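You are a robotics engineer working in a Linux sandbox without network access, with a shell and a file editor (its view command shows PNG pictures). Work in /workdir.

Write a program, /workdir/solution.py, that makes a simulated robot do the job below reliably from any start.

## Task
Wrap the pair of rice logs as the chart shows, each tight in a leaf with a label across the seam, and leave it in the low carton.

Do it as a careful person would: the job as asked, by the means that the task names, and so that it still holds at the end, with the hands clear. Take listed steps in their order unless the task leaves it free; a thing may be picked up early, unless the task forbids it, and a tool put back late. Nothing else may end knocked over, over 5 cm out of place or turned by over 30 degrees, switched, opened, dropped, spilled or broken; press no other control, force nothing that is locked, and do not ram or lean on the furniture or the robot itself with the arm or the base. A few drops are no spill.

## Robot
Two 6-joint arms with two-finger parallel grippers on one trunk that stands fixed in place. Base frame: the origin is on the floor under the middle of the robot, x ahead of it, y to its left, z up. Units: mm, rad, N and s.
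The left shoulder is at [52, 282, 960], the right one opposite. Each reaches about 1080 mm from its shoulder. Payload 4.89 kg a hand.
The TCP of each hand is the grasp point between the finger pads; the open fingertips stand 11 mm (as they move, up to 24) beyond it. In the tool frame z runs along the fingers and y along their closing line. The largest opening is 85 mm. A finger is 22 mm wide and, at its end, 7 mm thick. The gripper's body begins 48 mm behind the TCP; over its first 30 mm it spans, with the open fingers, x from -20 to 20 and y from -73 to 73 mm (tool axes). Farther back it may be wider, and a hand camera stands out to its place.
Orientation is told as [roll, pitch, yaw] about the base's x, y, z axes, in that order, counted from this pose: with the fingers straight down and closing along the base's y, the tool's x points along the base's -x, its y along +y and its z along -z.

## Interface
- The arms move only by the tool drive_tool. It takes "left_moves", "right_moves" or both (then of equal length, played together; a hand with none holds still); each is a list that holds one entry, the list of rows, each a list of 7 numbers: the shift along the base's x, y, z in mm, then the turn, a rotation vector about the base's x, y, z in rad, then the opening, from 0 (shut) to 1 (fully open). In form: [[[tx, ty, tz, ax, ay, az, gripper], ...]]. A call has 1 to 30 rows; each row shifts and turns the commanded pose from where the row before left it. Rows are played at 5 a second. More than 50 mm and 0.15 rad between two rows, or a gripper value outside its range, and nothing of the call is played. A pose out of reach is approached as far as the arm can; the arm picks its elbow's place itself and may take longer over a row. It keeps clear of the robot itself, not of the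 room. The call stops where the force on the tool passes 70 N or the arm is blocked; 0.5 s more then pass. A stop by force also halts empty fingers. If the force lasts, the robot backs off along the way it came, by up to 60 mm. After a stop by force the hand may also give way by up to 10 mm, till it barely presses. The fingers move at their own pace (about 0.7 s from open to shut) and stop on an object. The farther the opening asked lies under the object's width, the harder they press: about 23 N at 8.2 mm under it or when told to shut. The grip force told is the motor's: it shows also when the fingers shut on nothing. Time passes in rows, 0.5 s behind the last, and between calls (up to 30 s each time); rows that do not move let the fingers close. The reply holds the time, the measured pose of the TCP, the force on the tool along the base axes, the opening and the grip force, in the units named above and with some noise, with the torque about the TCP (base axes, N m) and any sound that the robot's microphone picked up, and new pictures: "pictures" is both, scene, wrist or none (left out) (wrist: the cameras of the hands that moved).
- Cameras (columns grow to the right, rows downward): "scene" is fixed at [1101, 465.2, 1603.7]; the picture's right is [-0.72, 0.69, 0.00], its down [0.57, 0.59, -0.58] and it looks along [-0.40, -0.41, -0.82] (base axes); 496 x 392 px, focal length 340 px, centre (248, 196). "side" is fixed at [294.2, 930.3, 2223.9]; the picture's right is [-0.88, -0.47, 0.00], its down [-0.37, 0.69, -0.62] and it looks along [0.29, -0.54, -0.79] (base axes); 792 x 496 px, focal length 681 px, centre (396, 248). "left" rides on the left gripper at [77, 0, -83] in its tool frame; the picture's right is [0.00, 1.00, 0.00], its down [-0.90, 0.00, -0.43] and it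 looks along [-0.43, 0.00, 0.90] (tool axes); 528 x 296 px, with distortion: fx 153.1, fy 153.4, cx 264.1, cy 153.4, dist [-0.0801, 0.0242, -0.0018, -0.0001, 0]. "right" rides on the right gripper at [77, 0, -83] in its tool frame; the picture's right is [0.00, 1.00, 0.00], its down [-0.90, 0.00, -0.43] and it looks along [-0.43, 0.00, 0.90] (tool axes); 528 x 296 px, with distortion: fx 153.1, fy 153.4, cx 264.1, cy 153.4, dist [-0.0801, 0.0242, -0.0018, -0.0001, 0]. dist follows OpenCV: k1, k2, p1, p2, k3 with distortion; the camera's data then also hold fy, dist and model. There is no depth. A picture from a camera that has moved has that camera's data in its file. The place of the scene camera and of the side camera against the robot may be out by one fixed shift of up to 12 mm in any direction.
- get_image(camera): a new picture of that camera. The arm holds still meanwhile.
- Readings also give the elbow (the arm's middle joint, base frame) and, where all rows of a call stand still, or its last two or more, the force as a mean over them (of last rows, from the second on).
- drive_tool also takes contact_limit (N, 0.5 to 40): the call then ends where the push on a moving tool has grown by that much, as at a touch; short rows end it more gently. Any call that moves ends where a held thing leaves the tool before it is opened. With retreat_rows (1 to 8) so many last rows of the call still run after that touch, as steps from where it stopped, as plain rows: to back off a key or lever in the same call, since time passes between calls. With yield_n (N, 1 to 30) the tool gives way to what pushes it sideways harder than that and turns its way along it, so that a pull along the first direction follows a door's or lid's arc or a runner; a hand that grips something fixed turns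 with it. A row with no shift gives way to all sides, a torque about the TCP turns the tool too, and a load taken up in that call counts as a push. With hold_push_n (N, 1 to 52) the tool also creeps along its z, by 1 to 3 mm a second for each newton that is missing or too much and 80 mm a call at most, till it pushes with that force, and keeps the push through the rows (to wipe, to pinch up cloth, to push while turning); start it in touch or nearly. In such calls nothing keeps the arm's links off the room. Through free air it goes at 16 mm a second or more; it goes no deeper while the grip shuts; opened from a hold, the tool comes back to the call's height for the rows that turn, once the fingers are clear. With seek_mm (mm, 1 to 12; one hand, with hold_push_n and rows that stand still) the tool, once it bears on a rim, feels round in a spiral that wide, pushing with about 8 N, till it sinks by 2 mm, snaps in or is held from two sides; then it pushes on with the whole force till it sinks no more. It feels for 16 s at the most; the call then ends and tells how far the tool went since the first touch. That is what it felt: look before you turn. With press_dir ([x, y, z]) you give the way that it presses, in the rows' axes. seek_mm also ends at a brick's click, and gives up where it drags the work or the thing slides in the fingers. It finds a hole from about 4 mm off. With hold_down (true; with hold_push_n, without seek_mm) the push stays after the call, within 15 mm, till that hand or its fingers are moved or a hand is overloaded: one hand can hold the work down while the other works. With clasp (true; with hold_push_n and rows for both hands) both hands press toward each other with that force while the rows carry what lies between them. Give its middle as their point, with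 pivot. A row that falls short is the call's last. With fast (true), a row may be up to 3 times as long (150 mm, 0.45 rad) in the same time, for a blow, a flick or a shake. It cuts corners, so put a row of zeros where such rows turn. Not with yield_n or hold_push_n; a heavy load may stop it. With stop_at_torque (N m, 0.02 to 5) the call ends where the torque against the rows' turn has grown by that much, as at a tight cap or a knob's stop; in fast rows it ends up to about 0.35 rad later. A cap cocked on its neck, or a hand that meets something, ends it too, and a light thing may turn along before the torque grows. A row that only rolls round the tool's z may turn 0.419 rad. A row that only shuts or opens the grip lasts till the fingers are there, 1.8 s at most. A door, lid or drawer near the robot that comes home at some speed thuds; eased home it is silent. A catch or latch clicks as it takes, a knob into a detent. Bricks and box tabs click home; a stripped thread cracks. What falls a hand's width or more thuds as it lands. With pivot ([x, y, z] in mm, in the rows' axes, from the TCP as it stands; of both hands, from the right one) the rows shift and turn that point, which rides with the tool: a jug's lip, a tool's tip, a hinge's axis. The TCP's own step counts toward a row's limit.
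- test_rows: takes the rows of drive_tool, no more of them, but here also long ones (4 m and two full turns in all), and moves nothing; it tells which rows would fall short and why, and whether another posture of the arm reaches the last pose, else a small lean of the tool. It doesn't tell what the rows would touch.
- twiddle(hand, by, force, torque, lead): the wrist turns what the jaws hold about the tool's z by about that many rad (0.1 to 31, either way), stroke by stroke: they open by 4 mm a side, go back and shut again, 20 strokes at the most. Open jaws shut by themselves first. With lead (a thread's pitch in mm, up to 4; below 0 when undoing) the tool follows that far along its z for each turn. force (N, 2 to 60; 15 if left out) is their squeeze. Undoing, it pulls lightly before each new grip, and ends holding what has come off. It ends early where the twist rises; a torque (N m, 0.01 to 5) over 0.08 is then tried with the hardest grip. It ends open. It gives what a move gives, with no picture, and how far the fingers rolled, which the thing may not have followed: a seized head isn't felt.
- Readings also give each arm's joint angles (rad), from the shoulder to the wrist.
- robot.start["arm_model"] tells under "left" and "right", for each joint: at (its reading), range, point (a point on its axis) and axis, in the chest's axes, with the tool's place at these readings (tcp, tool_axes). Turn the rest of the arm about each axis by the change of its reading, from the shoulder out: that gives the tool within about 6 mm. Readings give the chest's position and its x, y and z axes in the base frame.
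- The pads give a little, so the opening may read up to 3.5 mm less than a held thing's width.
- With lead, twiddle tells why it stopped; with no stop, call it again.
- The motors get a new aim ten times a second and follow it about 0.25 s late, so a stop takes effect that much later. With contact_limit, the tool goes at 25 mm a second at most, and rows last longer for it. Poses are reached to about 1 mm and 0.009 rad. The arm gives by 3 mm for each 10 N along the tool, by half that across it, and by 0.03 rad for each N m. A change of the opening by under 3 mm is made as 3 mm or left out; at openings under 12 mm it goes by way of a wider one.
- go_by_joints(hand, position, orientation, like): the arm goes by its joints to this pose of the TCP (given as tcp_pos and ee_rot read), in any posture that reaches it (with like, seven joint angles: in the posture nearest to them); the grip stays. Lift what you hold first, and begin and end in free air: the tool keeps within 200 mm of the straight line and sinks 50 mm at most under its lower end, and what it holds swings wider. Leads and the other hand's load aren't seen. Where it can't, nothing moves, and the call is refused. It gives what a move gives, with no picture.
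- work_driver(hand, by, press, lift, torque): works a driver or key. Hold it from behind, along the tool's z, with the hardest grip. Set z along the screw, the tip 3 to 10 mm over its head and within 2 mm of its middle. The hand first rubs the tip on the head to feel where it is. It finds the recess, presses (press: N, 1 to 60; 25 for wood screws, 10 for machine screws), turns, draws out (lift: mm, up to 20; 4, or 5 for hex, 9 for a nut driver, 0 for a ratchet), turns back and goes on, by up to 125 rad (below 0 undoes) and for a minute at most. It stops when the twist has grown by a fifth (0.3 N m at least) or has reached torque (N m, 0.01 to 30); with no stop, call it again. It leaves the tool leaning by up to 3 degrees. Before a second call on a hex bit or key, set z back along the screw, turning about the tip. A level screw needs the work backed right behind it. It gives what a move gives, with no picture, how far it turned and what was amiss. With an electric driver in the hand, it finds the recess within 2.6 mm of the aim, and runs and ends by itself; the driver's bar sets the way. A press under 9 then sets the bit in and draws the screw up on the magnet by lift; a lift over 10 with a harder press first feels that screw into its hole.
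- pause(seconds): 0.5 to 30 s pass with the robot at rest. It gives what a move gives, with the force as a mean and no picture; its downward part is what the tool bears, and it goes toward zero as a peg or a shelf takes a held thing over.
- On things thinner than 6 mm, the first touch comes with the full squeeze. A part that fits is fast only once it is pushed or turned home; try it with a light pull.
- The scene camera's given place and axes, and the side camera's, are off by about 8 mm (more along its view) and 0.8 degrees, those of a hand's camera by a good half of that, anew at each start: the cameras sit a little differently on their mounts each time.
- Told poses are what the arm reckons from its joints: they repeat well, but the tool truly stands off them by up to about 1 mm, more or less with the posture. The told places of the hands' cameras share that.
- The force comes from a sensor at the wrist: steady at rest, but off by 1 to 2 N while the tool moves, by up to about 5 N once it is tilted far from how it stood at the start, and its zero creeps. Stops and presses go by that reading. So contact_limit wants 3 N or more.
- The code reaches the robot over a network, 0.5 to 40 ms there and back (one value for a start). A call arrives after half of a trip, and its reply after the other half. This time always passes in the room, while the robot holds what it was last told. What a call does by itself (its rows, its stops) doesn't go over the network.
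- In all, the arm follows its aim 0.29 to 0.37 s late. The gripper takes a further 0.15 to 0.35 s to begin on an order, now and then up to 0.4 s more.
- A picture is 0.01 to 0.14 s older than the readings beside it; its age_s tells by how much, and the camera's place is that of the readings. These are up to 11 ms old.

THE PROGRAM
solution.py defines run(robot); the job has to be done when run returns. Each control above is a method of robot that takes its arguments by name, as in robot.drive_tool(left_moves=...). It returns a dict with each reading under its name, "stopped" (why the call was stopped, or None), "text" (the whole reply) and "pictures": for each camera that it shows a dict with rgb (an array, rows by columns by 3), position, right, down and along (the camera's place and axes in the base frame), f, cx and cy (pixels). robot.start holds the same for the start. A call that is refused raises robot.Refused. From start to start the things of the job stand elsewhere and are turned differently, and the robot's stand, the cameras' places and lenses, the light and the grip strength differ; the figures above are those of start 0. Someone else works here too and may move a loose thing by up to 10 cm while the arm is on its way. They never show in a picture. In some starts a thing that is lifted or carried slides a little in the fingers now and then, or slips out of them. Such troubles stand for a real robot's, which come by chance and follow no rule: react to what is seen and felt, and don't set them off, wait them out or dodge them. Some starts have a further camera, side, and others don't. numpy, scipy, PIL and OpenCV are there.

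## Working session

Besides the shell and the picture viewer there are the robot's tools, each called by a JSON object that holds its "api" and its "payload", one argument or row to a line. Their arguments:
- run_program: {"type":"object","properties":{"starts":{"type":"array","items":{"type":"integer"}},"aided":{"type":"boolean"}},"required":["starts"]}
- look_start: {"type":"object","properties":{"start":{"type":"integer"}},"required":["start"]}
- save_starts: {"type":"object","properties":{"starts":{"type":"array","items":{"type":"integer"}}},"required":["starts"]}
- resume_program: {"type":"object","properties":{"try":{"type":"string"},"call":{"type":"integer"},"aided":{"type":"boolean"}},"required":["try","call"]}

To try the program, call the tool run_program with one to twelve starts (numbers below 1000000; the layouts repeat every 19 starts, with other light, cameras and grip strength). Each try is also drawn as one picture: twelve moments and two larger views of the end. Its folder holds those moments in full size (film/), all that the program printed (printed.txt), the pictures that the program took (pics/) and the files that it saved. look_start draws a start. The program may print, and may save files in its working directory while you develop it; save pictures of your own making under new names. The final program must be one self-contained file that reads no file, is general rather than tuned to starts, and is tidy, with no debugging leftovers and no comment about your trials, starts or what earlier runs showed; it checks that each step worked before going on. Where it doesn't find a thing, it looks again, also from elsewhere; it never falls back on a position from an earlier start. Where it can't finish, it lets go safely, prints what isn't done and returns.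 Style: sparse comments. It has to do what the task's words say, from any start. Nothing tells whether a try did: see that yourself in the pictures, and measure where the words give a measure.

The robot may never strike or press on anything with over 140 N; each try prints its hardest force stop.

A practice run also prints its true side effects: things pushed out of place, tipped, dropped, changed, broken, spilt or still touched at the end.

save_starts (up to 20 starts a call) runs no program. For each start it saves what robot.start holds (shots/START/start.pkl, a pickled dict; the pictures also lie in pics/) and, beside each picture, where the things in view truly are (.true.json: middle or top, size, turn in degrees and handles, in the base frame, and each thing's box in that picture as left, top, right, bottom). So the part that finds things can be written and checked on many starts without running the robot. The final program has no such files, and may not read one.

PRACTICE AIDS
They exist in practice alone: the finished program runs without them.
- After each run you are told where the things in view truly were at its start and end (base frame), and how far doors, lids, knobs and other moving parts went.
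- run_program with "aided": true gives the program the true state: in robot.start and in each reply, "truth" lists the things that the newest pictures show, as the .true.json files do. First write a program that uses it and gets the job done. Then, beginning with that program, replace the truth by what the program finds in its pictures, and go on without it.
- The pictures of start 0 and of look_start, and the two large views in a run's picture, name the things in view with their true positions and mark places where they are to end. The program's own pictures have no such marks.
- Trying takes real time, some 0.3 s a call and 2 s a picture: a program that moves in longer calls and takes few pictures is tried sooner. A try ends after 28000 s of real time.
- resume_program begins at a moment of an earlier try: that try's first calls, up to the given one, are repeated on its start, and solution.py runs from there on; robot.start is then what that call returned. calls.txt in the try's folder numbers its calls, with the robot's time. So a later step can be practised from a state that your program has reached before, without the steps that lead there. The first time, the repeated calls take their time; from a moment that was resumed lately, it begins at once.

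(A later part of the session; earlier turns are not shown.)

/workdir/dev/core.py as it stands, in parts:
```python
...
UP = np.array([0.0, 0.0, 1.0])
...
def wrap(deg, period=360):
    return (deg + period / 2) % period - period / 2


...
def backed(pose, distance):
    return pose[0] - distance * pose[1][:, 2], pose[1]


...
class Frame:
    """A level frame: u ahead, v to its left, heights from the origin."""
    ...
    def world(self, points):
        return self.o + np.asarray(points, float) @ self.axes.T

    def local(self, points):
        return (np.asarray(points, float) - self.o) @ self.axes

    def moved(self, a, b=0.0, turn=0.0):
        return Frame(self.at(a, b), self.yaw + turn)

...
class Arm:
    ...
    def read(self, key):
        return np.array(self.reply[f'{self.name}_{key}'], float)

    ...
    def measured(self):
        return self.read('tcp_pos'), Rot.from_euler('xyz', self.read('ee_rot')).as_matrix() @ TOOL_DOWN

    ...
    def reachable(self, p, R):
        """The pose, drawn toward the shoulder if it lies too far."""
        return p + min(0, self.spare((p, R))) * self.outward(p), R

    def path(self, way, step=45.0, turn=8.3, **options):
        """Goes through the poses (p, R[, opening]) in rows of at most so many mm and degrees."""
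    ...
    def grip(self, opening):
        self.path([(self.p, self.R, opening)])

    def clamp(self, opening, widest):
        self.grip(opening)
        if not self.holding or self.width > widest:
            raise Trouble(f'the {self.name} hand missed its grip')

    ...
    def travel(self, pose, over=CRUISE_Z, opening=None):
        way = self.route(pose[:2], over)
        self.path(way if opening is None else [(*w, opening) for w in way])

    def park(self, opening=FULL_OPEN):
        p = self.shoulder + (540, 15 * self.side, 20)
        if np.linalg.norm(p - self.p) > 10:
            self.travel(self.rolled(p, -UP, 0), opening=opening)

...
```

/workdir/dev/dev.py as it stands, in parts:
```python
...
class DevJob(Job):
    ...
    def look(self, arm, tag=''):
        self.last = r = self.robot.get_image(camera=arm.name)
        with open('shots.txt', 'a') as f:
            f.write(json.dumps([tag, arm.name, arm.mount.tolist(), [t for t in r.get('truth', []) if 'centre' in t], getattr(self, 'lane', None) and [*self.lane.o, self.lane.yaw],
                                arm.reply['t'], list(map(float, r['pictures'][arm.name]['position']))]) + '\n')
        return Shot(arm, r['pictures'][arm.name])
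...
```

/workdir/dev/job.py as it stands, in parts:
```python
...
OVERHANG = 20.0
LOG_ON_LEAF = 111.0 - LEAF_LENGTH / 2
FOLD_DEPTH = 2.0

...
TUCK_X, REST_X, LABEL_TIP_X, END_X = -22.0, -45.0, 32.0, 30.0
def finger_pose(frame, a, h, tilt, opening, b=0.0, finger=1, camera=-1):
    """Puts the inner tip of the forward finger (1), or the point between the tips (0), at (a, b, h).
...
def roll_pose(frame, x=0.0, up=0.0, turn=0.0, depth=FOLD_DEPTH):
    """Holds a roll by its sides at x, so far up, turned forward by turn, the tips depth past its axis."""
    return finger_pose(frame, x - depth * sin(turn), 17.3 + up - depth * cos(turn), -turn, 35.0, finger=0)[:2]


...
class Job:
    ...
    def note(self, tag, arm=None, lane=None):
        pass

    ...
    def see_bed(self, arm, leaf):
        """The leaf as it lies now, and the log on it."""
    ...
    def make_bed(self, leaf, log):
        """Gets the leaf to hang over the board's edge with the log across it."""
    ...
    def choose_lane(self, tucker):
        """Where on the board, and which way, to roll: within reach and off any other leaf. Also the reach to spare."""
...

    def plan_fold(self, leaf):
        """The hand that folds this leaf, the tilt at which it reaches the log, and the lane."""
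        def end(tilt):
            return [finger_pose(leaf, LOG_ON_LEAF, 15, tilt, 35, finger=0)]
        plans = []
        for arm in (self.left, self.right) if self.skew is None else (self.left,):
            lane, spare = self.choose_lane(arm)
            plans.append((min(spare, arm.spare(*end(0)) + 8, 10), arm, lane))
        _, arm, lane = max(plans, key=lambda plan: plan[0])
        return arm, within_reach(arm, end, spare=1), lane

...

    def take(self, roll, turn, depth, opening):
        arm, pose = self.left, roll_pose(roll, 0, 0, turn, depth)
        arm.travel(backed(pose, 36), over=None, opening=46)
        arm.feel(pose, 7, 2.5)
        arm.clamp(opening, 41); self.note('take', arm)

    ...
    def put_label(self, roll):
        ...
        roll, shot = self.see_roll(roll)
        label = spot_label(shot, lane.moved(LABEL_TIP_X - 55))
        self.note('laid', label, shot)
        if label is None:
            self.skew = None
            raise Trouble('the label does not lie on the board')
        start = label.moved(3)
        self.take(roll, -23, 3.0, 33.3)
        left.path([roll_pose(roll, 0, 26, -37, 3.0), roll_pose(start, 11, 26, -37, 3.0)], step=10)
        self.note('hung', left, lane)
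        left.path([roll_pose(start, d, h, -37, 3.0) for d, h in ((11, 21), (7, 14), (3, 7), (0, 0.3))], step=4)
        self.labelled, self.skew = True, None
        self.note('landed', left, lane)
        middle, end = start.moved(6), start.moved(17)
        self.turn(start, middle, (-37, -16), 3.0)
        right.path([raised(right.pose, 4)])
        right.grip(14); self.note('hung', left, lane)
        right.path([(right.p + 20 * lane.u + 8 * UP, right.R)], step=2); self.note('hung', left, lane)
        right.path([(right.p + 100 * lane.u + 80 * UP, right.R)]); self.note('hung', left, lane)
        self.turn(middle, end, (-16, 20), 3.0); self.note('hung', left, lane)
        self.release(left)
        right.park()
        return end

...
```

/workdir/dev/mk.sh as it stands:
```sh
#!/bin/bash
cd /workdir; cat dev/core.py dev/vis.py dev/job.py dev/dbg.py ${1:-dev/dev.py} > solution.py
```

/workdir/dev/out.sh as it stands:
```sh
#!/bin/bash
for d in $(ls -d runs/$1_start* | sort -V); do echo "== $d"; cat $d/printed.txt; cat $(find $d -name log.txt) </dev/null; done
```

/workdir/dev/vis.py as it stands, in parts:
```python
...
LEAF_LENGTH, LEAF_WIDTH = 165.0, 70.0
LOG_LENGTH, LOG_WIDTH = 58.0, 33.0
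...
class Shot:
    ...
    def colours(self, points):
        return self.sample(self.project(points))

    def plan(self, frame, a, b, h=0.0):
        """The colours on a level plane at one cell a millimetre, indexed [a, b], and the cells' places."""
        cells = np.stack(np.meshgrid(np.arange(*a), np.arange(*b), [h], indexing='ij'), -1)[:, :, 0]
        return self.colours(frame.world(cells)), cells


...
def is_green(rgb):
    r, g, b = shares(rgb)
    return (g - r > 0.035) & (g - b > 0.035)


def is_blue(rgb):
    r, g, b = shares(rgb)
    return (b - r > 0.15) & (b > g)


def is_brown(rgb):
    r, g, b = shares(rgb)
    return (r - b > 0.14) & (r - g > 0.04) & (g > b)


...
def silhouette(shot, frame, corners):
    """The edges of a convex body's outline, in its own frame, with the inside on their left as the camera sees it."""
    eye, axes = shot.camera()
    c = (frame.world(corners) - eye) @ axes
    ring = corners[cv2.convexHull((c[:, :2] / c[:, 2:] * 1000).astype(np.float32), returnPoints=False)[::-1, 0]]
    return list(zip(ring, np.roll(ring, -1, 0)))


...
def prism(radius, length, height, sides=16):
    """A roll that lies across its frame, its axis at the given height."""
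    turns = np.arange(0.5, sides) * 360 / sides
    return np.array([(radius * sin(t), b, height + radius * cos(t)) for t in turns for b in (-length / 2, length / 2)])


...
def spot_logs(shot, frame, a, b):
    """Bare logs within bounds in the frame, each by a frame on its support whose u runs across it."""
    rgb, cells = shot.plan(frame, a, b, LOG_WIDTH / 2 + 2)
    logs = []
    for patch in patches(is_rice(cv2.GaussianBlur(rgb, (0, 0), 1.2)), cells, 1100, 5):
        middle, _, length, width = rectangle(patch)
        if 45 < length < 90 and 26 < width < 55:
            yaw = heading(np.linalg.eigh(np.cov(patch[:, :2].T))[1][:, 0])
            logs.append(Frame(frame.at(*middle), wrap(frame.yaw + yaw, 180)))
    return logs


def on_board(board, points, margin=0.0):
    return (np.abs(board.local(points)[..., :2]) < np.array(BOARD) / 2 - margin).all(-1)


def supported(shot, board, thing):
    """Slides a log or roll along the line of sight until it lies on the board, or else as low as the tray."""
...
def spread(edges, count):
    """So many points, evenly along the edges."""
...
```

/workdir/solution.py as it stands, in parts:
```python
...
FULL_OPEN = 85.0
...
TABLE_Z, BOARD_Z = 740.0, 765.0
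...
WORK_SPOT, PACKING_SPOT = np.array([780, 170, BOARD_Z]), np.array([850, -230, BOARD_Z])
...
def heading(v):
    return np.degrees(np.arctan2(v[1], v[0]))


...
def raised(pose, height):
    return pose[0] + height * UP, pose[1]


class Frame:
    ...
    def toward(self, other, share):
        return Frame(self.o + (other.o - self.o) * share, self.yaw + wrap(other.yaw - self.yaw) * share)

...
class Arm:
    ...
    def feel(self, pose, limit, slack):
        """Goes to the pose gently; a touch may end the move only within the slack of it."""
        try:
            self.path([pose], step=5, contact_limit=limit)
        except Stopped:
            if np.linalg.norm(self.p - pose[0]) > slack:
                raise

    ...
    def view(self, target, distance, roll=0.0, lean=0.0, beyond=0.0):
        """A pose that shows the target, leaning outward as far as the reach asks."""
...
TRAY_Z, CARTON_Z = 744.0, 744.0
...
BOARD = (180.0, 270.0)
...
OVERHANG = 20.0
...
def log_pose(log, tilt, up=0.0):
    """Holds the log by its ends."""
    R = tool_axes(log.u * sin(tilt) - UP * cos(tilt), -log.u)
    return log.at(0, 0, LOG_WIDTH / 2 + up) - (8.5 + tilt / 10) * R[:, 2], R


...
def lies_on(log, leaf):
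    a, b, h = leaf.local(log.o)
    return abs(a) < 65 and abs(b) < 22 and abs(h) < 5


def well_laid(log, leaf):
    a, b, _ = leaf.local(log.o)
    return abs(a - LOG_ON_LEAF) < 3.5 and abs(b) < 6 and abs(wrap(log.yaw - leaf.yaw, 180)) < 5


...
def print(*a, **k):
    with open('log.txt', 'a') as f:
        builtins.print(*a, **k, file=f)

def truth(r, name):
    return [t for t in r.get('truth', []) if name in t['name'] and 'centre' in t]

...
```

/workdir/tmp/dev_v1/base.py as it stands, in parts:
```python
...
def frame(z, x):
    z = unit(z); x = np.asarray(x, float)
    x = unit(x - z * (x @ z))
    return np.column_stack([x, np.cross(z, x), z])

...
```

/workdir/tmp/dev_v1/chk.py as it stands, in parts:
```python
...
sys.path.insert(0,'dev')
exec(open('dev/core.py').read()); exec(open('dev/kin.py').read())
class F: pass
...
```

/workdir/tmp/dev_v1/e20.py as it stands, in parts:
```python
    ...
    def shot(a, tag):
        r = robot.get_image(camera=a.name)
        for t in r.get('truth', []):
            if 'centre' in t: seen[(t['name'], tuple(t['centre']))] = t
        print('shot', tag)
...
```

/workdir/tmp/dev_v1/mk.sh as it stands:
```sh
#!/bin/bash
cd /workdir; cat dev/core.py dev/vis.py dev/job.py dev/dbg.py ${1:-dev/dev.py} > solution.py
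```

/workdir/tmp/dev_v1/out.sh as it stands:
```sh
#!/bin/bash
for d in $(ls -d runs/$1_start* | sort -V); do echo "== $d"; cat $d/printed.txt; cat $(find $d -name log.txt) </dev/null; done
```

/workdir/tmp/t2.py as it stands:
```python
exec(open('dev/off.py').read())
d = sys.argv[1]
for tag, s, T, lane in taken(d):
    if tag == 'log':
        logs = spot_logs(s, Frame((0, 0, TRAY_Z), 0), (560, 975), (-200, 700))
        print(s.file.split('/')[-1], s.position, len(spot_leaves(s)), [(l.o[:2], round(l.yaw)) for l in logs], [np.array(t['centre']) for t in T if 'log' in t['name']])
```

```bash
cd /workdir; python3 - <<'EOF'
import re
p='dev/core.py'; s=open(p).read()
s=s.replace("""        self.path(way if opening is None else [(*w, opening) for w in way])
""","""        self.path(way if opening is None else [(*w, opening) for w in way])
        self.p, self.R = self.measured()
""")
open(p,'w').write(s)
p='dev/job.py'; s=open(p).read()
old=s[s.index("    def plan_fold(self, leaf):"):s.index("    def take(self, roll, turn, depth, opening):")]
new='''    def plan_fold(self):
        """The hand that folds the leaf, and the lane."""
        plans = []
        for arm in (self.left, self.right) if self.skew is None else (self.left,):
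            lane, spare = self.choose_lane(arm)
            plans.append((min(spare, 10), arm, lane))
        return max(plans, key=lambda plan: plan[0])[1:]

    def fold(self, arm, leaf, log):
        """Lifts the leaf's overhanging end with a fingertip, takes it over the log and pinches it to both sides."""
        edge = leaf.moved(-LEAF_LENGTH / 2)
        s = edge.local(log.o)[0] - 0.5

        def at(*where):
            return finger_pose(edge, *where)

        arm.travel(at(-30, 40, 45, 0), over=None, opening=0)
        arm.path([at(-15, -12, 45, 0), at(3, -13, 45, 0), at(12, 3, 45, 0), at(28, 24, 40, 0), at(s - 55, 38, 30, 0)], step=12)
        arm.grip(FOLD_OPEN)
        arm.path([at(s - 10, 40, 28, FOLD_OPEN), at(s + 1, 39, FOLD_TILT - 3, FOLD_OPEN), at(s + 9, 37, FOLD_TILT, FOLD_OPEN),
                  roll_pose(edge, s, 0, -FOLD_TILT)], step=6, turn=4.6); self.note('hung', arm, edge.moved(s))
        arm.clamp(33, 39); self.note('fold', arm, edge.moved(s))

    def tuck(self, arm, leaf):
        """Carries the folded leaf to the lane and lays it down so that the short end goes under the log."""
        def at(*where):
            return roll_pose(self.lane, *where)
        arm.path([arm.reachable(arm.p + up * UP, arm.R) for up in (30, 70)], step=15)
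        arm.travel(at(85, 80), over=None); self.note('hung', arm, self.lane)
        arm.path([at(85, 66), at(62, 60), at(44, 53, 3), at(27, 43, 12), at(15, 31, 27), at(6, 21, 42), at(0, 15, 52)], step=8, turn=5.7); self.note('hung', arm, self.lane)
        arm.path([at(-2, 8, 50), at(-4, 3.5, 46), at(-6, -0.3, 41)], step=2)
        arm.path([at(TUCK_X, -0.3, 41)], step=3); self.note('drawn', arm, self.lane)
        arm.grip(42)
        clear = arm.p + 10 * UP + 14 * self.lane.u, arm.R
        arm.path([(arm.p + 3 * UP + self.lane.u, arm.R), clear, backed(clear, 25)], step=6)

    def roll_up(self, leaf, log):
        leaf, log = self.make_bed(leaf, log)
        arm, self.lane = self.plan_fold()
        self.note('lane %s %.0f %s' % (self.board.local(self.lane.o)[:2], self.lane.yaw, arm.name))
        if arm is self.right:
            self.left.park()
            leaf, log = self.see_bed(arm, leaf)
        self.fold(arm, leaf, log)
        self.tuck(arm, leaf)
        if arm is self.right:
            arm.park()
        return self.lane.moved(TUCK_X + 5)

'''
s=s.replace(old,new)
s=s.replace("FOLD_DEPTH = 2.0","FOLD_DEPTH, FOLD_TILT, FOLD_OPEN = 1.0, 38.0, 40.0")
s=s.replace("""        left.path([roll_pose(roll, 0, 26, -37, 3.0), roll_pose(start, 11, 26, -37, 3.0)], step=10)
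        self.note('hung', left, lane)
        left.path([roll_pose(start, d, h, -37, 3.0) for d, h in ((11, 21), (7, 14), (3, 7), (0, 0.3))], step=4)
""","""        left.path([roll_pose(roll, 0, 36, -37, 3.0)], step=10)
        left.path([roll_pose(start, 11, 36, -37, 3.0)], step=12)
        self.note('hung', left, lane)
        left.path([roll_pose(start, d, h, -37, 3.0) for d, h in ((11, 21), (7, 14), (3, 7), (0, 0.3))], step=4)
""")
s=s.replace("""        right.grip(14); self.note('hung', left, lane)
        right.path([(right.p + 20 * lane.u + 8 * UP, right.R)], step=2); self.note('hung', left, lane)
""","""        right.grip(14)
        right.path([(right.p + 20 * lane.u + 8 * UP, right.R)], step=2)
""")
open(p,'w').write(s)
p='dev/vis.py'; s=open(p).read()
s=s.replace("""            logs.append(Frame(frame.at(*middle), wrap(frame.yaw + yaw, 180)))
    return logs
""","""            logs.append(Frame(frame.at(*middle), wrap(frame.yaw + yaw, 180)))
    return [log for log in logs if stands_out(shot, log)]


def stands_out(shot, log):
    \"\"\"Whether the pale patch lies on something coloured.\"\"\"
    rgb = shot.colours(log.world([spread(silhouette(shot, log, prism(25, LOG_LENGTH + 16, LOG_WIDTH / 2, 8)), 40)]))
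    return np.mean(is_blue(rgb) | is_green(rgb) | is_brown(rgb)) > 0.4
""")
open(p,'w').write(s)
EOF
grep -n "def variant" -A6 dev/base.py; python3 tmp/t2.py runs/022_start210 | head -3; python3 dev/dry2.py 2>&1 | cut -c1-220
```

```text
203:def variant(robot):
204-    T = {0: [1101.0, 465.2, 1603.7], 1: [572.2, 588.9, 1599.6], 2: [487.0, 562.1, 1598.5], 3: [171.5, 569.1, 1359.6], 4: [406.0, 1185.1, 1736.6], 5: [502.5, -549.7, 1538.9], 6: [618.1, 624.0, 1579.1], 7: [219.9, 607.2, 1372.7], 8: [483.4, 508.7, 1632.8]}
205-    p = np.array(robot.start['pictures']['scene']['position'])
206-    return min(T, key=lambda k: np.linalg.norm(p - T[k]))
207-
208-def fold(L, lf, s, side=1, depth=16.5):
209-    f = lambda *a: finger(lf, *a, side=side)
035_left.png [ 759.5   76.2 1109.6] 2 [(array([771.2, 199. ]), -6), (array([839.8, 189.5]), -11)] [array([768., 198., 760.]), array([837., 188., 760.])]
037_left.png [ 516.5 -131.3  912.9] 1 [] [array([768., 198., 760.]), array([837., 188., 760.])]
040_left.png [578.3 -69.6 962.8] 2 [] [array([768., 198., 760.]), array([837., 188., 760.])]
0 t380 229 (14, 'right', ['feel', 'carry', 'pack']) (141, 'right', ['grip', 'put_label', 'make_roll']) 
     lane [-36.  68.] -94 left; label skew 0; carry right 0; lane [-36.  52.] -97 left; label skew 0; carry right 0;
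1 t395 233 (1, 'left', ['release', 'stroke', 'counted']) (141, 'right', ['grip', 'put_label', 'make_roll']) 
     lane [-32.  68.] -115 right; label skew 0; carry right 0; lane [-32.  68.] -115 right; label skew 0; carry right 0;
2 t377 227 (0, 'right', ['travel', 'put_label', 'make_roll']) (141, 'right', ['grip', 'put_label', 'make_roll']) 
     lane [-28.  68.] -112 left; label skew 6; carry right 0; lane [-20.  60.] -115 left; label skew 17; carry right 0;
3 t372 225 (0, 'left', ['travel', 'find', 'take_stock']) (141, 'right', ['grip', 'put_label', 'make_roll']) 
     lane [-36.  68.] -103 left; label skew 0; carry left 0; lane [-36.  12.] -106 left; label skew 4; carry left 0;
4 t379 229 (1, 'right', ['travel', 'put_label', 'make_roll']) (141, 'right', ['grip', 'put_label', 'make_roll']) 
     lane [-36.  68.] -109 left; label skew 0; carry right 0; lane [-28.  60.] -112 left; label skew 8; carry right 0;
5 t384 231 (9, 'left', ['lay_log', 'make_bed', 'roll_up']) (141, 'right', ['grip', 'put_label', 'make_roll']) 
     lane [-32.  68.] -109 left; label skew 0; carry right 0; lane [-20.  52.] -115 left; label skew 0; carry right 0;
6 t382 228 (0, 'right', ['fetch_label', 'put_label', 'make_roll']) (141, 'right', ['grip', 'put_label', 'make_roll']) 
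     lane [-36.  68.] -106 left; label skew 0; carry right 0; lane [-28.  60.] -109 left; label skew 6; carry right 0;
7 t384 231 (0, 'right', ['travel', 'find', 'carry']) (141, 'right', ['grip', 'put_label', 'make_roll']) 
     lane [-12.  68.] -97 left; label skew 0; carry right 20; lane [-36.  12.] -103 left; label skew 0; carry right 2;
8 t385 229 (0, 'right', ['fetch_label', 'put_label', 'make_roll']) (141, 'right', ['grip', 'put_label', 'make_roll']) 
     lane [-36.  68.] -106 left; label skew 0; carry right 0; lane [-36.  60.] -106 left; label skew 9; carry right 0;
9 t372 224 (11, 'right', ['put_label', 'make_roll', 'run']) (141, 'right', ['grip', 'put_label', 'make_roll']) 
     lane [-16.  68.] -100 left; label skew 0; carry left 0; lane [-36.  12.] -106 left; label skew 0; carry left 0;
10 t369 224 (0, 'left', ['travel', 'find', 'pack']) (141, 'right', ['grip', 'put_label', 'make_roll']) 
     lane [-36.  68.] -88 left; label skew 0; carry left 5; lane [-36.  60.] -88 left; label skew 0; carry left 0;
11 t382 229 (0, 'right', ['fetch_label', 'put_label', 'make_roll']) (141, 'right', ['grip', 'put_label', 'make_roll']) 
     lane [-24.  68.] -103 left; label skew 0; carry right 21; lane [-36.  12.] -106 left; label skew 0; carry right 2;
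12 t384 229 (10, 'left', ['lay_log', 'make_bed', 'roll_up']) (141, 'right', ['grip', 'put_label', 'make_roll']) 
     lane [-12.  60.] -121 left; label skew 0; carry right 0; lane [-12.  36.] -112 left; label skew 0; carry right 0;
13 t383 228 (0, 'right', ['fetch_label', 'put_label', 'make_roll']) (141, 'right', ['grip', 'put_label', 'make_roll']) 
     lane [-20.  68.] -106 left; label skew 0; carry right 0; lane [-16.  36.] -112 left; label skew 5; carry right 0;
14 t381 228 (11, 'left', ['lay_log', 'make_bed', 'roll_up']) (141, 'right', ['grip', 'put_label', 'make_roll']) 
     lane [-4. 60.] -124 left; label skew 0; carry right 0; lane [-16.  36.] -106 left; label skew 0; carry right 0;
15 t373 226 (2, 'right', ['put_label', 'make_roll', 'run']) (141, 'right', ['grip', 'put_label', 'make_roll']) 
     lane [-20.  68.] -88 left; label skew 0; carry left 0; lane [-36.  12.] -91 left; label skew 0; carry left 0;
16 t383 229 (5, 'right', ['travel', 'fetch_label', 'put_label']) (141, 'right', ['grip', 'put_label', 'make_roll']) 
     lane [-20.  60.] -118 left; label skew 0; carry right 0; lane [-12.  52.] -115 left; label skew 9; carry right 0;
17 t384 230 (0, 'right', ['fetch_label', 'put_label', 'make_roll']) (141, 'right', ['grip', 'put_label', 'make_roll']) 
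     lane [-24.  68.] -94 left; label skew 0; carry right 5; lane [-36.  52.] -94 left; label skew 0; carry right 0;
18 t378 227 (14, 'right', ['travel', 'put_label', 'make_roll']) (141, 'right', ['grip', 'put_label', 'make_roll']) 
     lane [-36.  68.] -97 left; label skew 0; carry right 0; lane [-32.  44.] -100 left; label skew 0; carry right 0;
```

```bash
cd /workdir; sed -i 's/^LOG_ON_LEAF = 111.0/LOG_ON_LEAF = 110.0/' dev/job.py; dev/mk.sh; python3 -c "import ast;ast.parse(open('solution.py').read())"
```

```text
(no output)
```

{"api": "run_program", "payload": {
  "starts": [210,211,224,228],
  "aided": true
}}

```text
start 210: the program ran to its end; ended at 269 s after 170 calls; force stops 0; side effects: none; picture: runs/023_start210/film.png
truly, at the start (base frame, mm): low carton top [727.0, -326.0, 744.0], turned -90.0 degrees; long banana leaf middle [846.0, -6.0, 765.0], its own corners [[932.0, 20.0, 765.0], [768.0, 38.0, 765.0], [760.0, -31.0, 765.0], [924.0, -49.0, 765.0]], 100% lying open; long banana leaf middle [833.0, -125.0, 765.0], its own corners [[919.0, -99.0, 765.0], [755.0, -81.0, 765.0], [747.0, -151.0, 765.0], [911.0, -169.0, 765.0]], 100% lying open; sticky rice log middle [768.0, 198.0, 760.0], turned -8.0 degrees; sticky rice log middle [837.0, 188.0, 760.0], turned -8.0 degrees; sticky label middle [908.0, -400.0, 834.0], its own corners [[887.0, -411.0, 858.0], [913.0, -423.0, 858.0], [929.0, -390.0, 809.0], [903.0, -378.0, 809.0]], 70% lying open; sticky label middle [957.0, -423.0, 834.0], its own corners [[936.0, -434.0, 858.0], [962.0, -446.0, 858.0], [977.0, -412.0, 809.0], [952.0, -401.0, 809.0]], 69% lying open; low carton middle [727.0, -326.0, 760.0], turned -90.0 degrees; small blue tray middle [803.0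, 193.0, 745.0], turned -98.0 degrees
truly, at the end (base frame, mm): low carton top [727.0, -326.0, 744.0], turned -90.0 degrees; long banana leaf middle [865.0, 15.0, 783.0], its own corners [[888.0, -25.0, 765.0], [882.0, -40.0, 798.0], [816.0, -16.0, 799.0], [823.0, -1.0, 765.0]], 53% lying open; long banana leaf middle [833.0, -125.0, 765.0], its own corners [[919.0, -99.0, 765.0], [755.0, -81.0, 765.0], [747.0, -151.0, 765.0], [911.0, -169.0, 765.0]], 100% lying open; sticky rice log middle [868.0, 15.0, 782.0], turned -120.0 degrees; sticky rice log middle [837.0, 188.0, 760.0], turned -8.0 degrees; sticky label middle [908.0, -400.0, 834.0], its own corners [[887.0, -411.0, 858.0], [913.0, -423.0, 858.0], [929.0, -390.0, 809.0], [903.0, -378.0, 809.0]], 70% lying open; sticky label middle [957.0, -423.0, 834.0], its own corners [[936.0, -434.0, 858.0], [962.0, -446.0, 858.0], [977.0, -412.0, 809.0], [952.0, -401.0, 809.0]], 69% lying open; wrapping board middle [867.0, -68.0, 752.0], turned -96.0 degrees; small blue tray middle [803.0, 193.0, 745.0], turned -98.0 degrees; low carton middle [727.0, -326.0, 760.0], turned -90.0 degrees; wrapping chart middle [1187.0, -58.0, 873.0], turned -94.0 degrees; label holder middle [962.0, -350.0, 791.0], turned -25.0 degrees

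start 211: the program ran to its end; ended at 218 s after 156 calls; force stops 0; side effects: wr label is still touched; picture: runs/023_start211/film.png
truly, at the start (base frame, mm): low carton top [735.0, -309.0, 744.0], turned -106.0 degrees; long banana leaf middle [815.0, 48.0, 765.0], its own corners [[898.0, 83.0, 765.0], [733.0, 82.0, 765.0], [733.0, 13.0, 765.0], [898.0, 13.0, 765.0]], 100% lying open; long banana leaf middle [816.0, -72.0, 765.0], its own corners [[898.0, -37.0, 765.0], [733.0, -37.0, 765.0], [733.0, -107.0, 765.0], [898.0, -107.0, 765.0]], 100% lying open; sticky rice log middle [812.0, 266.0, 760.0], turned -18.0 degrees; sticky rice log middle [878.0, 244.0, 760.0], turned -18.0 degrees; sticky label middle [990.0, -290.0, 834.0], its own corners [[974.0, -307.0, 858.0], [1002.0, -309.0, 858.0], [1005.0, -272.0, 809.0], [977.0, -270.0, 809.0]], 71% lying open; sticky label middle [1044.0, -293.0, 834.0], its own corners [[1028.0, -311.0, 858.0], [1056.0, -313.0, 858.0], [1059.0, -276.0, 809.0], [1031.0, -274.0, 809.0]], 71% lying open; small blue tray middle [845.0, 255.0, 745.0], turned -108.0 degrees; low carton middle [735.0, -309.0, 760.0], turned -106.0 degrees; wrapping board middle [843.0, -12.0, 752.0], turned -90.0 degrees
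truly, at the end (base frame, mm): low carton top [735.0, -309.0, 744.0], turned -106.0 degrees; long banana leaf middle [581.0, -475.0, 884.0], its own corners [[544.0, -462.0, 814.0], [558.0, -466.0, 961.0], [625.0, -479.0, 944.0], [613.0, -468.0, 812.0]], 20% lying open; long banana leaf middle [816.0, -72.0, 765.0], its own corners [[898.0, -37.0, 765.0], [733.0, -38.0, 765.0], [733.0, -108.0, 765.0], [898.0, -107.0, 765.0]], 100% lying open; sticky rice log middle [827.0, 71.0, 781.0], turned 68.0 degrees; sticky rice log middle [878.0, 244.0, 760.0], turned -18.0 degrees; sticky label middle [585.0, -470.0, 946.0], its own corners [[574.0, -470.0, 978.0], [601.0, -478.0, 975.0], [597.0, -462.0, 916.0], [570.0, -461.0, 918.0]], 28% lying open; sticky label middle [1044.0, -293.0, 834.0], its own corners [[1028.0, -311.0, 858.0], [1056.0, -313.0, 858.0], [1059.0, -276.0, 809.0], [1031.0, -274.0, 809.0]], 71% lying open; low carton middle [735.0, -309.0, 760.0], turned -106.0 degrees; wrapping board middle [843.0, -12.0, 752.0], turned -90.0 degrees; small blue tray middle [845.0, 255.0, 745.0], turned -108.0 degrees; wrapping chart middle [1076.0, 225.0, 873.0], turned -92.0 degrees

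start 224: the program ran to its end; ended at 173 s after 115 calls; force stops 0; side effects: none; picture: runs/023_start224/film.png
truly, at the start (base frame, mm): low carton top [761.0, -61.0, 744.0], turned -87.0 degrees; long banana leaf middle [809.0, 287.0, 765.0], its own corners [[889.0, 327.0, 765.0], [724.0, 318.0, 765.0], [728.0, 248.0, 765.0], [893.0, 257.0, 765.0]], 100% lying open; long banana leaf middle [815.0, 167.0, 765.0], its own corners [[895.0, 207.0, 765.0], [731.0, 198.0, 765.0], [734.0, 128.0, 765.0], [899.0, 137.0, 765.0]], 100% lying open; sticky rice log middle [750.0, 493.0, 760.0], turned 2.0 degrees; sticky rice log middle [820.0, 495.0, 760.0], turned 2.0 degrees; sticky label middle [886.0, -100.0, 834.0], its own corners [[863.0, -108.0, 858.0], [886.0, -124.0, 858.0], [908.0, -93.0, 809.0], [885.0, -77.0, 809.0]], 73% lying open; sticky label middle [930.0, -131.0, 834.0], its own corners [[908.0, -138.0, 858.0], [931.0, -154.0, 858.0], [952.0, -124.0, 809.0], [929.0, -108.0, 809.0]], 73% lying open; small blue tray middle [785.0, 494.0, 745.0], turned -88.0 degrees; wrapping board middle [839.0, 229.0, 752.0], turned -87.0 degrees; low carton middle [761.0, -61.0, 760.0], turned -87.0 degrees; wrapping chart middle [1110.0, 363.0, 873.0], turned -101.0 degrees
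truly, at the end (base frame, mm): low carton top [761.0, -61.0, 744.0], turned -87.0 degrees; long banana leaf middle [805.0, 289.0, 780.0], its own corners [[847.0, 255.0, 765.0], [843.0, 257.0, 798.0], [774.0, 248.0, 799.0], [777.0, 245.0, 766.0]], 50% lying open; long banana leaf middle [815.0, 167.0, 765.0], its own corners [[895.0, 207.0, 765.0], [731.0, 198.0, 765.0], [734.0, 128.0, 765.0], [899.0, 137.0, 765.0]], 100% lying open; sticky rice log middle [799.0, 285.0, 782.0], turned -87.0 degrees; sticky rice log middle [820.0, 495.0, 760.0], turned 2.0 degrees; sticky label middle [886.0, -100.0, 834.0], its own corners [[863.0, -108.0, 858.0], [886.0, -124.0, 858.0], [908.0, -93.0, 809.0], [885.0, -77.0, 809.0]], 73% lying open; sticky label middle [930.0, -131.0, 834.0], its own corners [[908.0, -138.0, 858.0], [931.0, -154.0, 858.0], [952.0, -124.0, 809.0], [929.0, -108.0, 809.0]], 73% lying open; wrapping board middle [839.0, 229.0, 752.0], turned -87.0 degrees; small blue tray middle [785.0, 494.0, 745.0], turned -88.0 degrees; wrapping chart middle [1110.0, 363.0, 873.0], turned -101.0 degrees; low carton middle [761.0, -61.0, 760.0], turned -87.0 degrees; label holder middle [947.0, -59.0, 791.0], turned -35.0 degrees

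start 228: the program ran to its end; ended at 291 s after 204 calls; force stops 0; side effects: none; picture: runs/023_start228/film.png
truly, at the start (base frame, mm): low carton top [732.0, -216.0, 744.0], turned -65.0 degrees; long banana leaf middle [794.0, 118.0, 765.0], its own corners [[879.0, 146.0, 765.0], [714.0, 159.0, 765.0], [709.0, 89.0, 765.0], [874.0, 77.0, 765.0]], 100% lying open; long banana leaf middle [785.0, -2.0, 765.0], its own corners [[870.0, 27.0, 765.0], [705.0, 39.0, 765.0], [700.0, -30.0, 765.0], [865.0, -43.0, 765.0]], 100% lying open; sticky rice log middle [785.0, 368.0, 760.0], turned 2.0 degrees; sticky rice log middle [855.0, 371.0, 760.0], turned 2.0 degrees; sticky label middle [892.0, -253.0, 834.0], its own corners [[871.0, -263.0, 858.0], [896.0, -276.0, 858.0], [913.0, -243.0, 809.0], [888.0, -230.0, 809.0]], 73% lying open; sticky label middle [941.0, -277.0, 834.0], its own corners [[920.0, -288.0, 858.0], [945.0, -300.0, 858.0], [961.0, -267.0, 809.0], [936.0, -254.0, 809.0]], 70% lying open; small blue tray middle [820.0, 370.0, 745.0], turned -88.0 degrees; low carton middle [732.0, -216.0, 760.0], turned -65.0 degrees; wrapping board middle [817.0, 56.0, 752.0], turned -94.0 degrees
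truly, at the end (base frame, mm): low carton top [732.0, -216.0, 744.0], turned -65.0 degrees; long banana leaf middle [781.0, 130.0, 768.0], its own corners [[849.0, 76.0, 765.0], [769.0, 215.0, 764.0], [711.0, 176.0, 764.0], [786.0, 46.0, 766.0]], 98% lying open; long banana leaf middle [785.0, -2.0, 765.0], its own corners [[870.0, 27.0, 765.0], [705.0, 39.0, 765.0], [700.0, -30.0, 765.0], [865.0, -43.0, 765.0]], 100% lying open; sticky rice log middle [830.0, 86.0, 782.0], turned 10.0 degrees; sticky rice log middle [855.0, 371.0, 760.0], turned 2.0 degrees; sticky label middle [892.0, -253.0, 834.0], its own corners [[871.0, -263.0, 858.0], [896.0, -276.0, 858.0], [913.0, -243.0, 809.0], [888.0, -230.0, 809.0]], 73% lying open; sticky label middle [941.0, -277.0, 834.0], its own corners [[920.0, -288.0, 858.0], [945.0, -300.0, 858.0], [961.0, -267.0, 809.0], [936.0, -254.0, 809.0]], 70% lying open; wrapping board middle [817.0, 56.0, 752.0], turned -94.0 degrees; small blue tray middle [820.0, 370.0, 745.0], turned -88.0 degrees; wrapping chart middle [1075.0, 243.0, 873.0], turned -90.0 degrees; low carton middle [732.0, -216.0, 760.0], turned -65.0 degrees; label holder middle [947.0, -204.0, 791.0], turned -27.0 degrees
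```

```bash
cd /workdir; dev/out.sh 023 | sed 's/ label(.*//' | egrep -v "^(cal|board|bed fit|log t)" | cut -c1-170 | awk '/^==/{n=0} n++<17'
```

```text
== runs/023_start210
bed [28.3  1.5] 0.0
lane [-32.  68.] -115 right
hung t81 Fz1 w40.0 g0 | in(36/36 h18 b-1) out(55/55 h0 b-1) top 35 log(1 -2 h17) box 34
fold t83 Fz2 w35.2 g6 | in(31/31 h12 b-1) out(60/57 h0 b-3) top 36 log(1 -2 h17) box 34
hung t89 Fz-1 w35.2 g6 | in(106/109 h74 b-3) out(91/96 h22 b6) top 113 log(87 -1 h95) box 47
Trying again: stopped in row 19 (right hand): the held thing left the tool; the commanded pose is now the measured one
trouble | in(-4/4 h46 b10) out(31/33 h0 b5) top 47 log(-30 3 h17) box 46
press t110 Fz1 w44.8 g0
dragged t116 Fz0 w44.8 g0
Trying again: the leaf with its log is not in sight
trouble | in(-113/-70 h-12 b-46) out(8/50 h0 b46) top 12 log(-21 10 h17) box 46
press t134 Fz2 w44.5 g0
dragged t137 Fz1 w44.5 g0
bed [22.5  2.9] 0.2
press t144 Fz1 w44.5 g0
dragged t147 Fz0 w44.5 g0
== runs/023_start211
bed [27.5  3.8] 0.6
lane [-28.  68.] -112 left
hung t76 Fz-0 w40.0 g0 | in(36/38 h18 b1) out(55/55 h0 b-1) top 35 log(1 1 h17) box 33
fold t77 Fz2 w35.3 g14 | in(31/33 h13 b1) out(61/60 h0 b-2) top 36 log(1 1 h17) box 33
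hung t83 Fz-0 w34.9 g13 | in(107/107 h74 b-0) out(91/99 h23 b10) top 114 log(86 1 h95) box 50
Trying again: stopped in row 15 (left hand): the held thing left the tool; the commanded pose is now the measured one
trouble | in(25/26 h43 b3) out(44/45 h0 b4) top 47 log(-2 9 h17) box 46
roll [-11.3   1.3] yaw -0.7 tail 55 turn 180 fit 1.00 0.73 | in(34/34 h38 b4) out(44/45 h0 b4) top 42 log(-2 9 h17) box 46
take t99 Fz12 w36.0 g9
Trying again: stopped in row 5 (left hand): the held thing left the tool; the commanded pose is now the measured one
trouble | in(40/42 h1 b5) out(44/45 h0 b4) top 37 log(0 8 h18) box 42
roll [-10.    3.6] yaw -0.3 tail 53 turn 180 fit 1.00 0.82 | in(33/36 h38 b7) out(44/45 h0 b4) top 42 log(-8 10 h17) box 46
take t116 Fz2 w36.0 g15
roll [-4.   3.3] yaw -5.1 tail 49 turn 180 fit 1.00 0.73 | in(52/53 h30 b6) out(44/45 h0 b4) top 36 log(3 9 h17) box 33
take t128 Fz11 w34.6 g7
roll [2.8 4. ] yaw 0.1 tail 59 turn 180 fit 1.00 0.88 | in(68/63 h4 b4) out(33/35 h0 b5) top 36 log(7 9 h17) box 46
== runs/023_start224
bed [25.6  1.8] 1.1
lane [-32.  68.] -88 left
hung t83 Fz2 w39.9 g0 | in(33/34 h12 b-1) out(57/58 h0 b-0) top 37 log(4 -0 h17) box 35
fold t84 Fz6 w34.9 g12 | in(32/33 h13 b-1) out(57/58 h0 b-0) top 37 log(3 -0 h17) box 34
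hung t89 Fz-0 w33.6 g6 | in(107/109 h74 b-2) out(79/82 h18 b7) top 113 log(87 -1 h94) box 48
Trying again: stopped in row 15 (left hand): the held thing left the tool; the commanded pose is now the measured one
trouble | in(41/47 h33 b4) out(42/50 h0 b7) top 36 log(11 -4 h17) box 33
roll [ 4.6 19.2] yaw -82.7 tail 54 turn 180 fit 1.00 0.94 | in(41/47 h33 b4) out(42/50 h0 b7) top 36 log(11 -4 h17) box 33
Trying again: stopped in row 8 (left hand): the force on the tool changed by as much as was asked; the commanded pose now lies on the row's line, as far along as the tool
trouble | in(42/47 h32 b2) out(42/50 h0 b7) top 35 log(10 -5 h17) box 33
roll [ 4.3 19.4] yaw -83.2 tail 54 turn 180 fit 1.00 0.88 | in(41/47 h34 b3) out(42/50 h0 b7) top 37 log(11 -4 h17) box 33
Trying again: stopped in row 8 (left hand): the force on the tool changed by as much as was asked; the commanded pose now lies on the row's line, as far along as the tool
trouble | in(43/45 h32 b1) out(42/50 h0 b7) top 35 log(10 -5 h17) box 33
roll [ 4.4 19.3] yaw -82.2 tail 54 turn 180 fit 1.00 0.98 | in(41/47 h34 b3) out(42/50 h0 b7) top 36 log(10 -5 h17) box 33
Trying again: stopped in row 8 (left hand): the force on the tool changed by as much as was asked; the commanded pose now lies on the row's line, as far along as the tool
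trouble | in(42/45 h32 b0) out(42/50 h0 b7) top 34 log(10 -5 h17) box 33
== runs/023_start228
bed [27.4  0.6] 0.2
lane [-36.  68.] -94 left
hung t79 Fz4 w39.6 g0 | in(33/33 h12 b-1) out(54/55 h0 b0) top 35 log(2 -1 h17) box 33
fold t81 Fz7 w35.2 g8 | in(33/32 h13 b-1) out(54/55 h0 b0) top 36 log(2 -1 h17) box 34
hung t86 Fz-1 w34.7 g7 | in(110/111 h72 b-3) out(85/84 h18 b10) top 113 log(88 -1 h94) box 48
Trying again: stopped in row 11 (left hand): the held thing left the tool; the commanded pose is now the measured one
trouble | in(28/21 h72 b3) out(62/64 h0 b9) top 72 log(11 14 h17) box 34
Trying again: stopped in row 3 (left hand): the force on the tool changed by as much as was asked; the commanded pose now lies on the row's line, as far along as the tool
trouble | in(-98/-86 h-6 b-6) out(61/62 h12 b10) top 16 log(11 14 h17) box 34
press t114 Fz0 w43.9 g0
dragged t118 Fz0 w44.4 g0
bed [28.  19.3] -10.4
press t126 Fz1 w44.4 g0
dragged t129 Fz0 w44.4 g0
bed [29.5 28. ] -3.6
bed [28.9 -0.6] -3.1
```

```bash
cd /workdir; cat > dev/e21.py <<'EOF'
exec_run = run
def run(robot):
    global LOG_ON_LEAF
    job = DevJob(robot); arm = job.left
    try:
        T = lambda r, n: truth(r, n)
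        def leaf_of(t):
            c = np.array(t['own_corners'])
            return Frame((*t['centre'][:2], BOARD_Z), heading(c[[0, 3]].sum(0) - c[[1, 2]].sum(0)))
        arm.travel(arm.view(WORK_SPOT, 280)); job.look(arm)
        leaves = [leaf_of(t) for t in sorted(T(job.last, 'leaf'), key=lambda t: -t['centre'][1])]
        job.board = leaves[0].toward(leaves[1], 0.5).moved(BOARD[0] / 2 + OVERHANG - LEAF_LENGTH / 2)
        leaf = leaves[0]
        mode = int(round(robot.start['left_tcp_pos'][0])) % 2
        def state(first=False):
            job.look(arm)
            t = min(T(job.last, 'log'), key=lambda t: t['centre'][0] if first else np.linalg.norm(np.array(t['centre']) - leaf.o))
            l = min(T(job.last, 'leaf'), key=lambda t: np.linalg.norm(np.array(t['centre']) - leaf.o))
            return leaf_of(l), Frame((*t['centre'][:2], TRAY_Z if t['centre'][2] < 770 else BOARD_Z), wrap(t['yaw'], 180)), l
        leaf, log, _ = state(True)
        for S in (116, 124, 132):
            LOG_ON_LEAF = S - 82.5
            for far in (38, 50):
              for mode in (0, 1):
                if not lies_on(log, leaf) or not well_laid(log, leaf):
                    pose = log_pose(log, 10)
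                    arm.travel(raised(pose, 38), opening=72); arm.feel(pose, 6, 3); arm.clamp(54, 62)
                    pose = log_pose(leaf.moved(LOG_ON_LEAF), 10, 0.7)
                    arm.path([raised(arm.pose, 12)], step=12); arm.travel(raised(pose, 20), over=pose[0][2] + 20)
                    arm.path([raised(pose, 8)], step=12); arm.feel(pose, 4, 6); arm.grip(70)
                    arm.path([raised(pose, 25), (*raised(pose, 60), FULL_OPEN)], step=25)
                    leaf, log, _ = state()
                edge = leaf.moved(-LEAF_LENGTH / 2)
                s = edge.local(log.o)[0] - 0.5
                at = lambda *w: finger_pose(edge, *w)
                print('s %.0f far %d mode %d' % (s, far, mode))
                arm.travel(at(-30, 40, 45, 0), over=None, opening=0)
                arm.path([at(-15, -12, 45, 0), at(3, -13, 45, 0), at(12, 3, 48, 0), at(far - 4, 9, 48, 0), at(far + 10, 24, 42, 0), at(s - 50, 36, 32, 0)], step=10)
                job.note('hung', arm, edge.moved(s))
                arm.grip(39)
                if mode:
                    way = [at(s - 10, 40, 28, 39), at(s + 1, 39, 32, 39), at(s + 9, 37, 33, 39), (*roll_pose(edge, s, 0, -33, 0), 39)]
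                    rest = [(*roll_pose(edge, s, 0, t, d), 39) for t, d in ((-24, 1), (-12, 3), (0, 3))]
                else:
                    way = [at(s - 10, 39, 26, 39), at(s + 6, 37, 25, 39), at(s + 12, 35, 21, 39)]
                    rest = [at(s + 18.5, 27, 12, 39), at(s + 19.5, 19, 0, 39), at(s + 19.5, 14, 0, 39)]
                arm.path(way, step=6, turn=4.6); job.note('hung', arm, edge.moved(s))
                arm.path(rest, step=6, turn=4.6); job.note('hung', arm, edge.moved(s))
                arm.path((way + rest)[::-1][1:] + [at(s - 38, 48, 30, 39), at(s - 70, 50, 30, 39), at(-20, 60, 30, 39)], step=10)
                arm.travel(arm.view(leaf.at(20), 120), over=None, opening=85)
                robot.pause(seconds=1)
                leaf, log, l = state()
                if l['top_z'] > 775:
                    print('stays folded'); job.note('hung', arm, edge.moved(s))
                    k = np.array(l['own_corners']); tip = edge.local(k[1])
                    arm.travel(at(tip[0] + 15, 70, 0, 0), over=None, opening=0)
                    arm.path([at(tip[0] + 15, 36.5, 0, 0), at(s, 36.5, 0, 0), at(s - 30, 36.5, 0, 0), at(10, 30, 0, 0), at(-20, 70, 0, 0)], step=10)
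                    leaf, log, l = state()
                    if l['top_z'] > 775: return
    except Exception:
        import traceback
        print(traceback.format_exc()[-500:])
EOF
cat dev/dev.py dev/e21.py > tmp/d.py; dev/mk.sh tmp/d.py;  python3 -c "import ast;ast.parse(open('solution.py').read())"
```

```text
(no output)
```

{"api": "run_program", "payload": {
  "starts": [0],
  "aided": true
}}

```text
start 0: the program ran to its end; ended at 73 s after 41 calls; force stops 0; side effects: none; picture: runs/024_start0/film.png
truly, at the start (base frame, mm): low carton top [732.0, -216.0, 744.0], turned -65.0 degrees; long banana leaf middle [794.0, 118.0, 765.0], its own corners [[879.0, 146.0, 765.0], [714.0, 159.0, 765.0], [709.0, 89.0, 765.0], [874.0, 77.0, 765.0]], 100% lying open; long banana leaf middle [785.0, -2.0, 765.0], its own corners [[870.0, 27.0, 765.0], [705.0, 39.0, 765.0], [700.0, -30.0, 765.0], [865.0, -43.0, 765.0]], 100% lying open; sticky rice log middle [785.0, 368.0, 760.0], turned 2.0 degrees; sticky rice log middle [855.0, 371.0, 760.0], turned 2.0 degrees; sticky label middle [892.0, -253.0, 834.0], its own corners [[871.0, -263.0, 858.0], [896.0, -276.0, 858.0], [913.0, -243.0, 809.0], [888.0, -230.0, 809.0]], 73% lying open; sticky label middle [941.0, -277.0, 834.0], its own corners [[920.0, -288.0, 858.0], [945.0, -300.0, 858.0], [961.0, -267.0, 809.0], [936.0, -254.0, 809.0]], 70% lying open; small blue tray middle [820.0, 370.0, 745.0], turned -88.0 degrees; wrapping board middle [817.0, 56.0, 752.0], turned -94.0 degrees; low carton middle [732.0, -216.0, 760.0], turned -65.0 degrees; wrapping chart middle [1075.0, 243.0, 873.0], turned -90.0 degrees
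truly, at the end (base frame, mm): low carton top [732.0, -216.0, 744.0], turned -65.0 degrees; long banana leaf middle [799.0, 118.0, 770.0], its own corners [[879.0, 146.0, 765.0], [729.0, 159.0, 762.0], [723.0, 89.0, 762.0], [873.0, 76.0, 765.0]], 95% lying open; long banana leaf middle [785.0, -2.0, 765.0], its own corners [[870.0, 27.0, 765.0], [705.0, 39.0, 765.0], [700.0, -30.0, 765.0], [865.0, -43.0, 765.0]], 100% lying open; sticky rice log middle [835.0, 117.0, 782.0], turned -5.0 degrees; sticky rice log middle [855.0, 371.0, 760.0], turned 2.0 degrees; sticky label middle [892.0, -253.0, 834.0], its own corners [[871.0, -263.0, 858.0], [896.0, -276.0, 858.0], [913.0, -243.0, 809.0], [888.0, -230.0, 809.0]], 73% lying open; sticky label middle [941.0, -277.0, 834.0], its own corners [[920.0, -288.0, 858.0], [945.0, -300.0, 858.0], [961.0, -267.0, 809.0], [936.0, -254.0, 809.0]], 70% lying open; wrapping board middle [817.0, 56.0, 752.0], turned -94.0 degrees; small blue tray middle [820.0, 370.0, 745.0], turned -88.0 degrees; low carton middle [732.0, -216.0, 760.0], turned -65.0 degrees; wrapping chart middle [1075.0, 243.0, 873.0], turned -90.0 degrees; label holder middle [947.0, -204.0, 791.0], turned -27.0 degrees
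```

```bash
cd /workdir; dev/out.sh 024 | sed 's/ label(.*//; s/^hung t[0-9]* //' | cut -c1-170
```

```text
== runs/024_start0
s 116 far 38 mode 0
Fz-1 w0.0 g19 | in(-41/-43 h83 b-1) out(49/49 h0 b-0) top 83 log(0 2 h17) box 33
Fz-0 w38.9 g0 | in(45/44 h31 b-2) out(49/49 h0 b-0) top 35 log(0 2 h17) box 33
Fz1 w39.3 g0 | in(23/24 h2 b-2) out(49/49 h0 b-0) top 35 log(0 2 h17) box 33
s 115 far 38 mode 1
Fz-1 w0.0 g19 | in(-49/-48 h47 b0) out(49/49 h0 b0) top 56 log(0 2 h17) box 33
Fz-1 w38.9 g0 | in(36/35 h20 b-1) out(49/49 h0 b0) top 35 log(0 2 h17) box 33
Fz1 w39.3 g1 | in(29/27 h1 b-1) out(48/48 h0 b-0) top 36 log(0 2 h18) box 44
stays folded
Fz-0 w85.1 g0 | in(39/39 h60 b2) out(49/48 h0 b-0) top 60 log(7 3 h17) box 46
```

```bash
cd /workdir; python3 - <<'EOF'
p='dev/e21.py'; s=open(p).read()
old=s[s.index("                arm.grip(39)\n"):s.index("    except Exception:")]
new='''                def both(f, r):
                    d = np.subtract(f, r)
                    return at(s + f[0], f[1], np.degrees(np.arctan2(d[1], d[0])), np.hypot(*d))
                arm.path([both((-46, 40), (-62, 30)), both((-40, 42), (-78, 20)), both((-32, 42), (-88, 12))], step=8)
                if mode:
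                    way = [both((-10, 42), (-64, 8)), both((2, 41), (-48, 6.5)), both((6, 40), (-35, 6.5)), both((9, 38), (-24, 6.5)), both((13, 34), (-18, 6.5))]
                    rest = [both((17, 28), (-18, 8)), both((19.5, 21), (-19, 11)), both((19.5, 14), (-19.5, 14))]
                else:
                    way = [both((-10, 42), (-66, 11)), both((2, 40), (-50, 10)), both((6, 38), (-36, 10)), both((9, 37), (-27, 10)), both((12, 35), (-19.5, 10))]
                    rest = [both((17, 28), (-19, 11)), both((19.5, 21), (-19.5, 12)), both((19.5, 14), (-19.5, 14))]
                arm.path(way[:2], step=6, turn=4.6); job.note('hung', arm, edge.moved(s))
                arm.path(way[2:], step=3, turn=4.6); job.note('hung', arm, edge.moved(s))
                arm.path(rest, step=4, turn=4.6); job.note('hung', arm, edge.moved(s))
                arm.path([both((21, 22), (-21, 18)), both((18, 36), (-28, 24)), both((0, 42), (-48, 30)), at(s - 38, 48, 30, 48), at(s - 70, 50, 30, 48), at(-20, 60, 30, 48)], step=10)
                arm.travel(arm.view(leaf.at(20), 120), over=None, opening=85)
                robot.pause(seconds=3)
                leaf, log, l = state()
                if l['top_z'] > 778:
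                    print('stays folded'); job.note('hung', arm, edge.moved(s))
                    k = np.array(l['own_corners']); tip = edge.local(k[1])
                    arm.travel(at(tip[0] + 15, 70, 0, 0), over=None, opening=0)
                    arm.path([at(tip[0] + 15, 36.5, 0, 0), at(s, 36.5, 0, 0), at(s - 30, 36.5, 0, 0), at(10, 30, 0, 0), at(-20, 70, 0, 0)], step=10)
                    robot.pause(seconds=3)
                    leaf, log, l = state()
                    if l['top_z'] > 778: return
'''
s=s.replace(old,new).replace("for S in (116, 124, 132):","for S in (112, 120, 128):").replace("for far in (38, 50):","for far in (38,):")
s=s.replace("""                job.note('hung', arm, edge.moved(s))
                def both""","""                def both""")
s=s.replace("""            return Frame((*t['centre'][:2], BOARD_Z), heading(c[[0, 3]].sum(0) - c[[1, 2]].sum(0)))""","""            f = Frame((*c[[0, 3]].mean(0)[:2], BOARD_Z), heading(c[[0, 3]].sum(0) - c[[1, 2]].sum(0)))
            return f.moved(-82.5)""")
open(p,'w').write(s)
EOF
cat dev/dev.py dev/e21.py > tmp/d.py; dev/mk.sh tmp/d.py;  python3 -c "import ast;ast.parse(open('solution.py').read())"
```

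```text
(no output)
```

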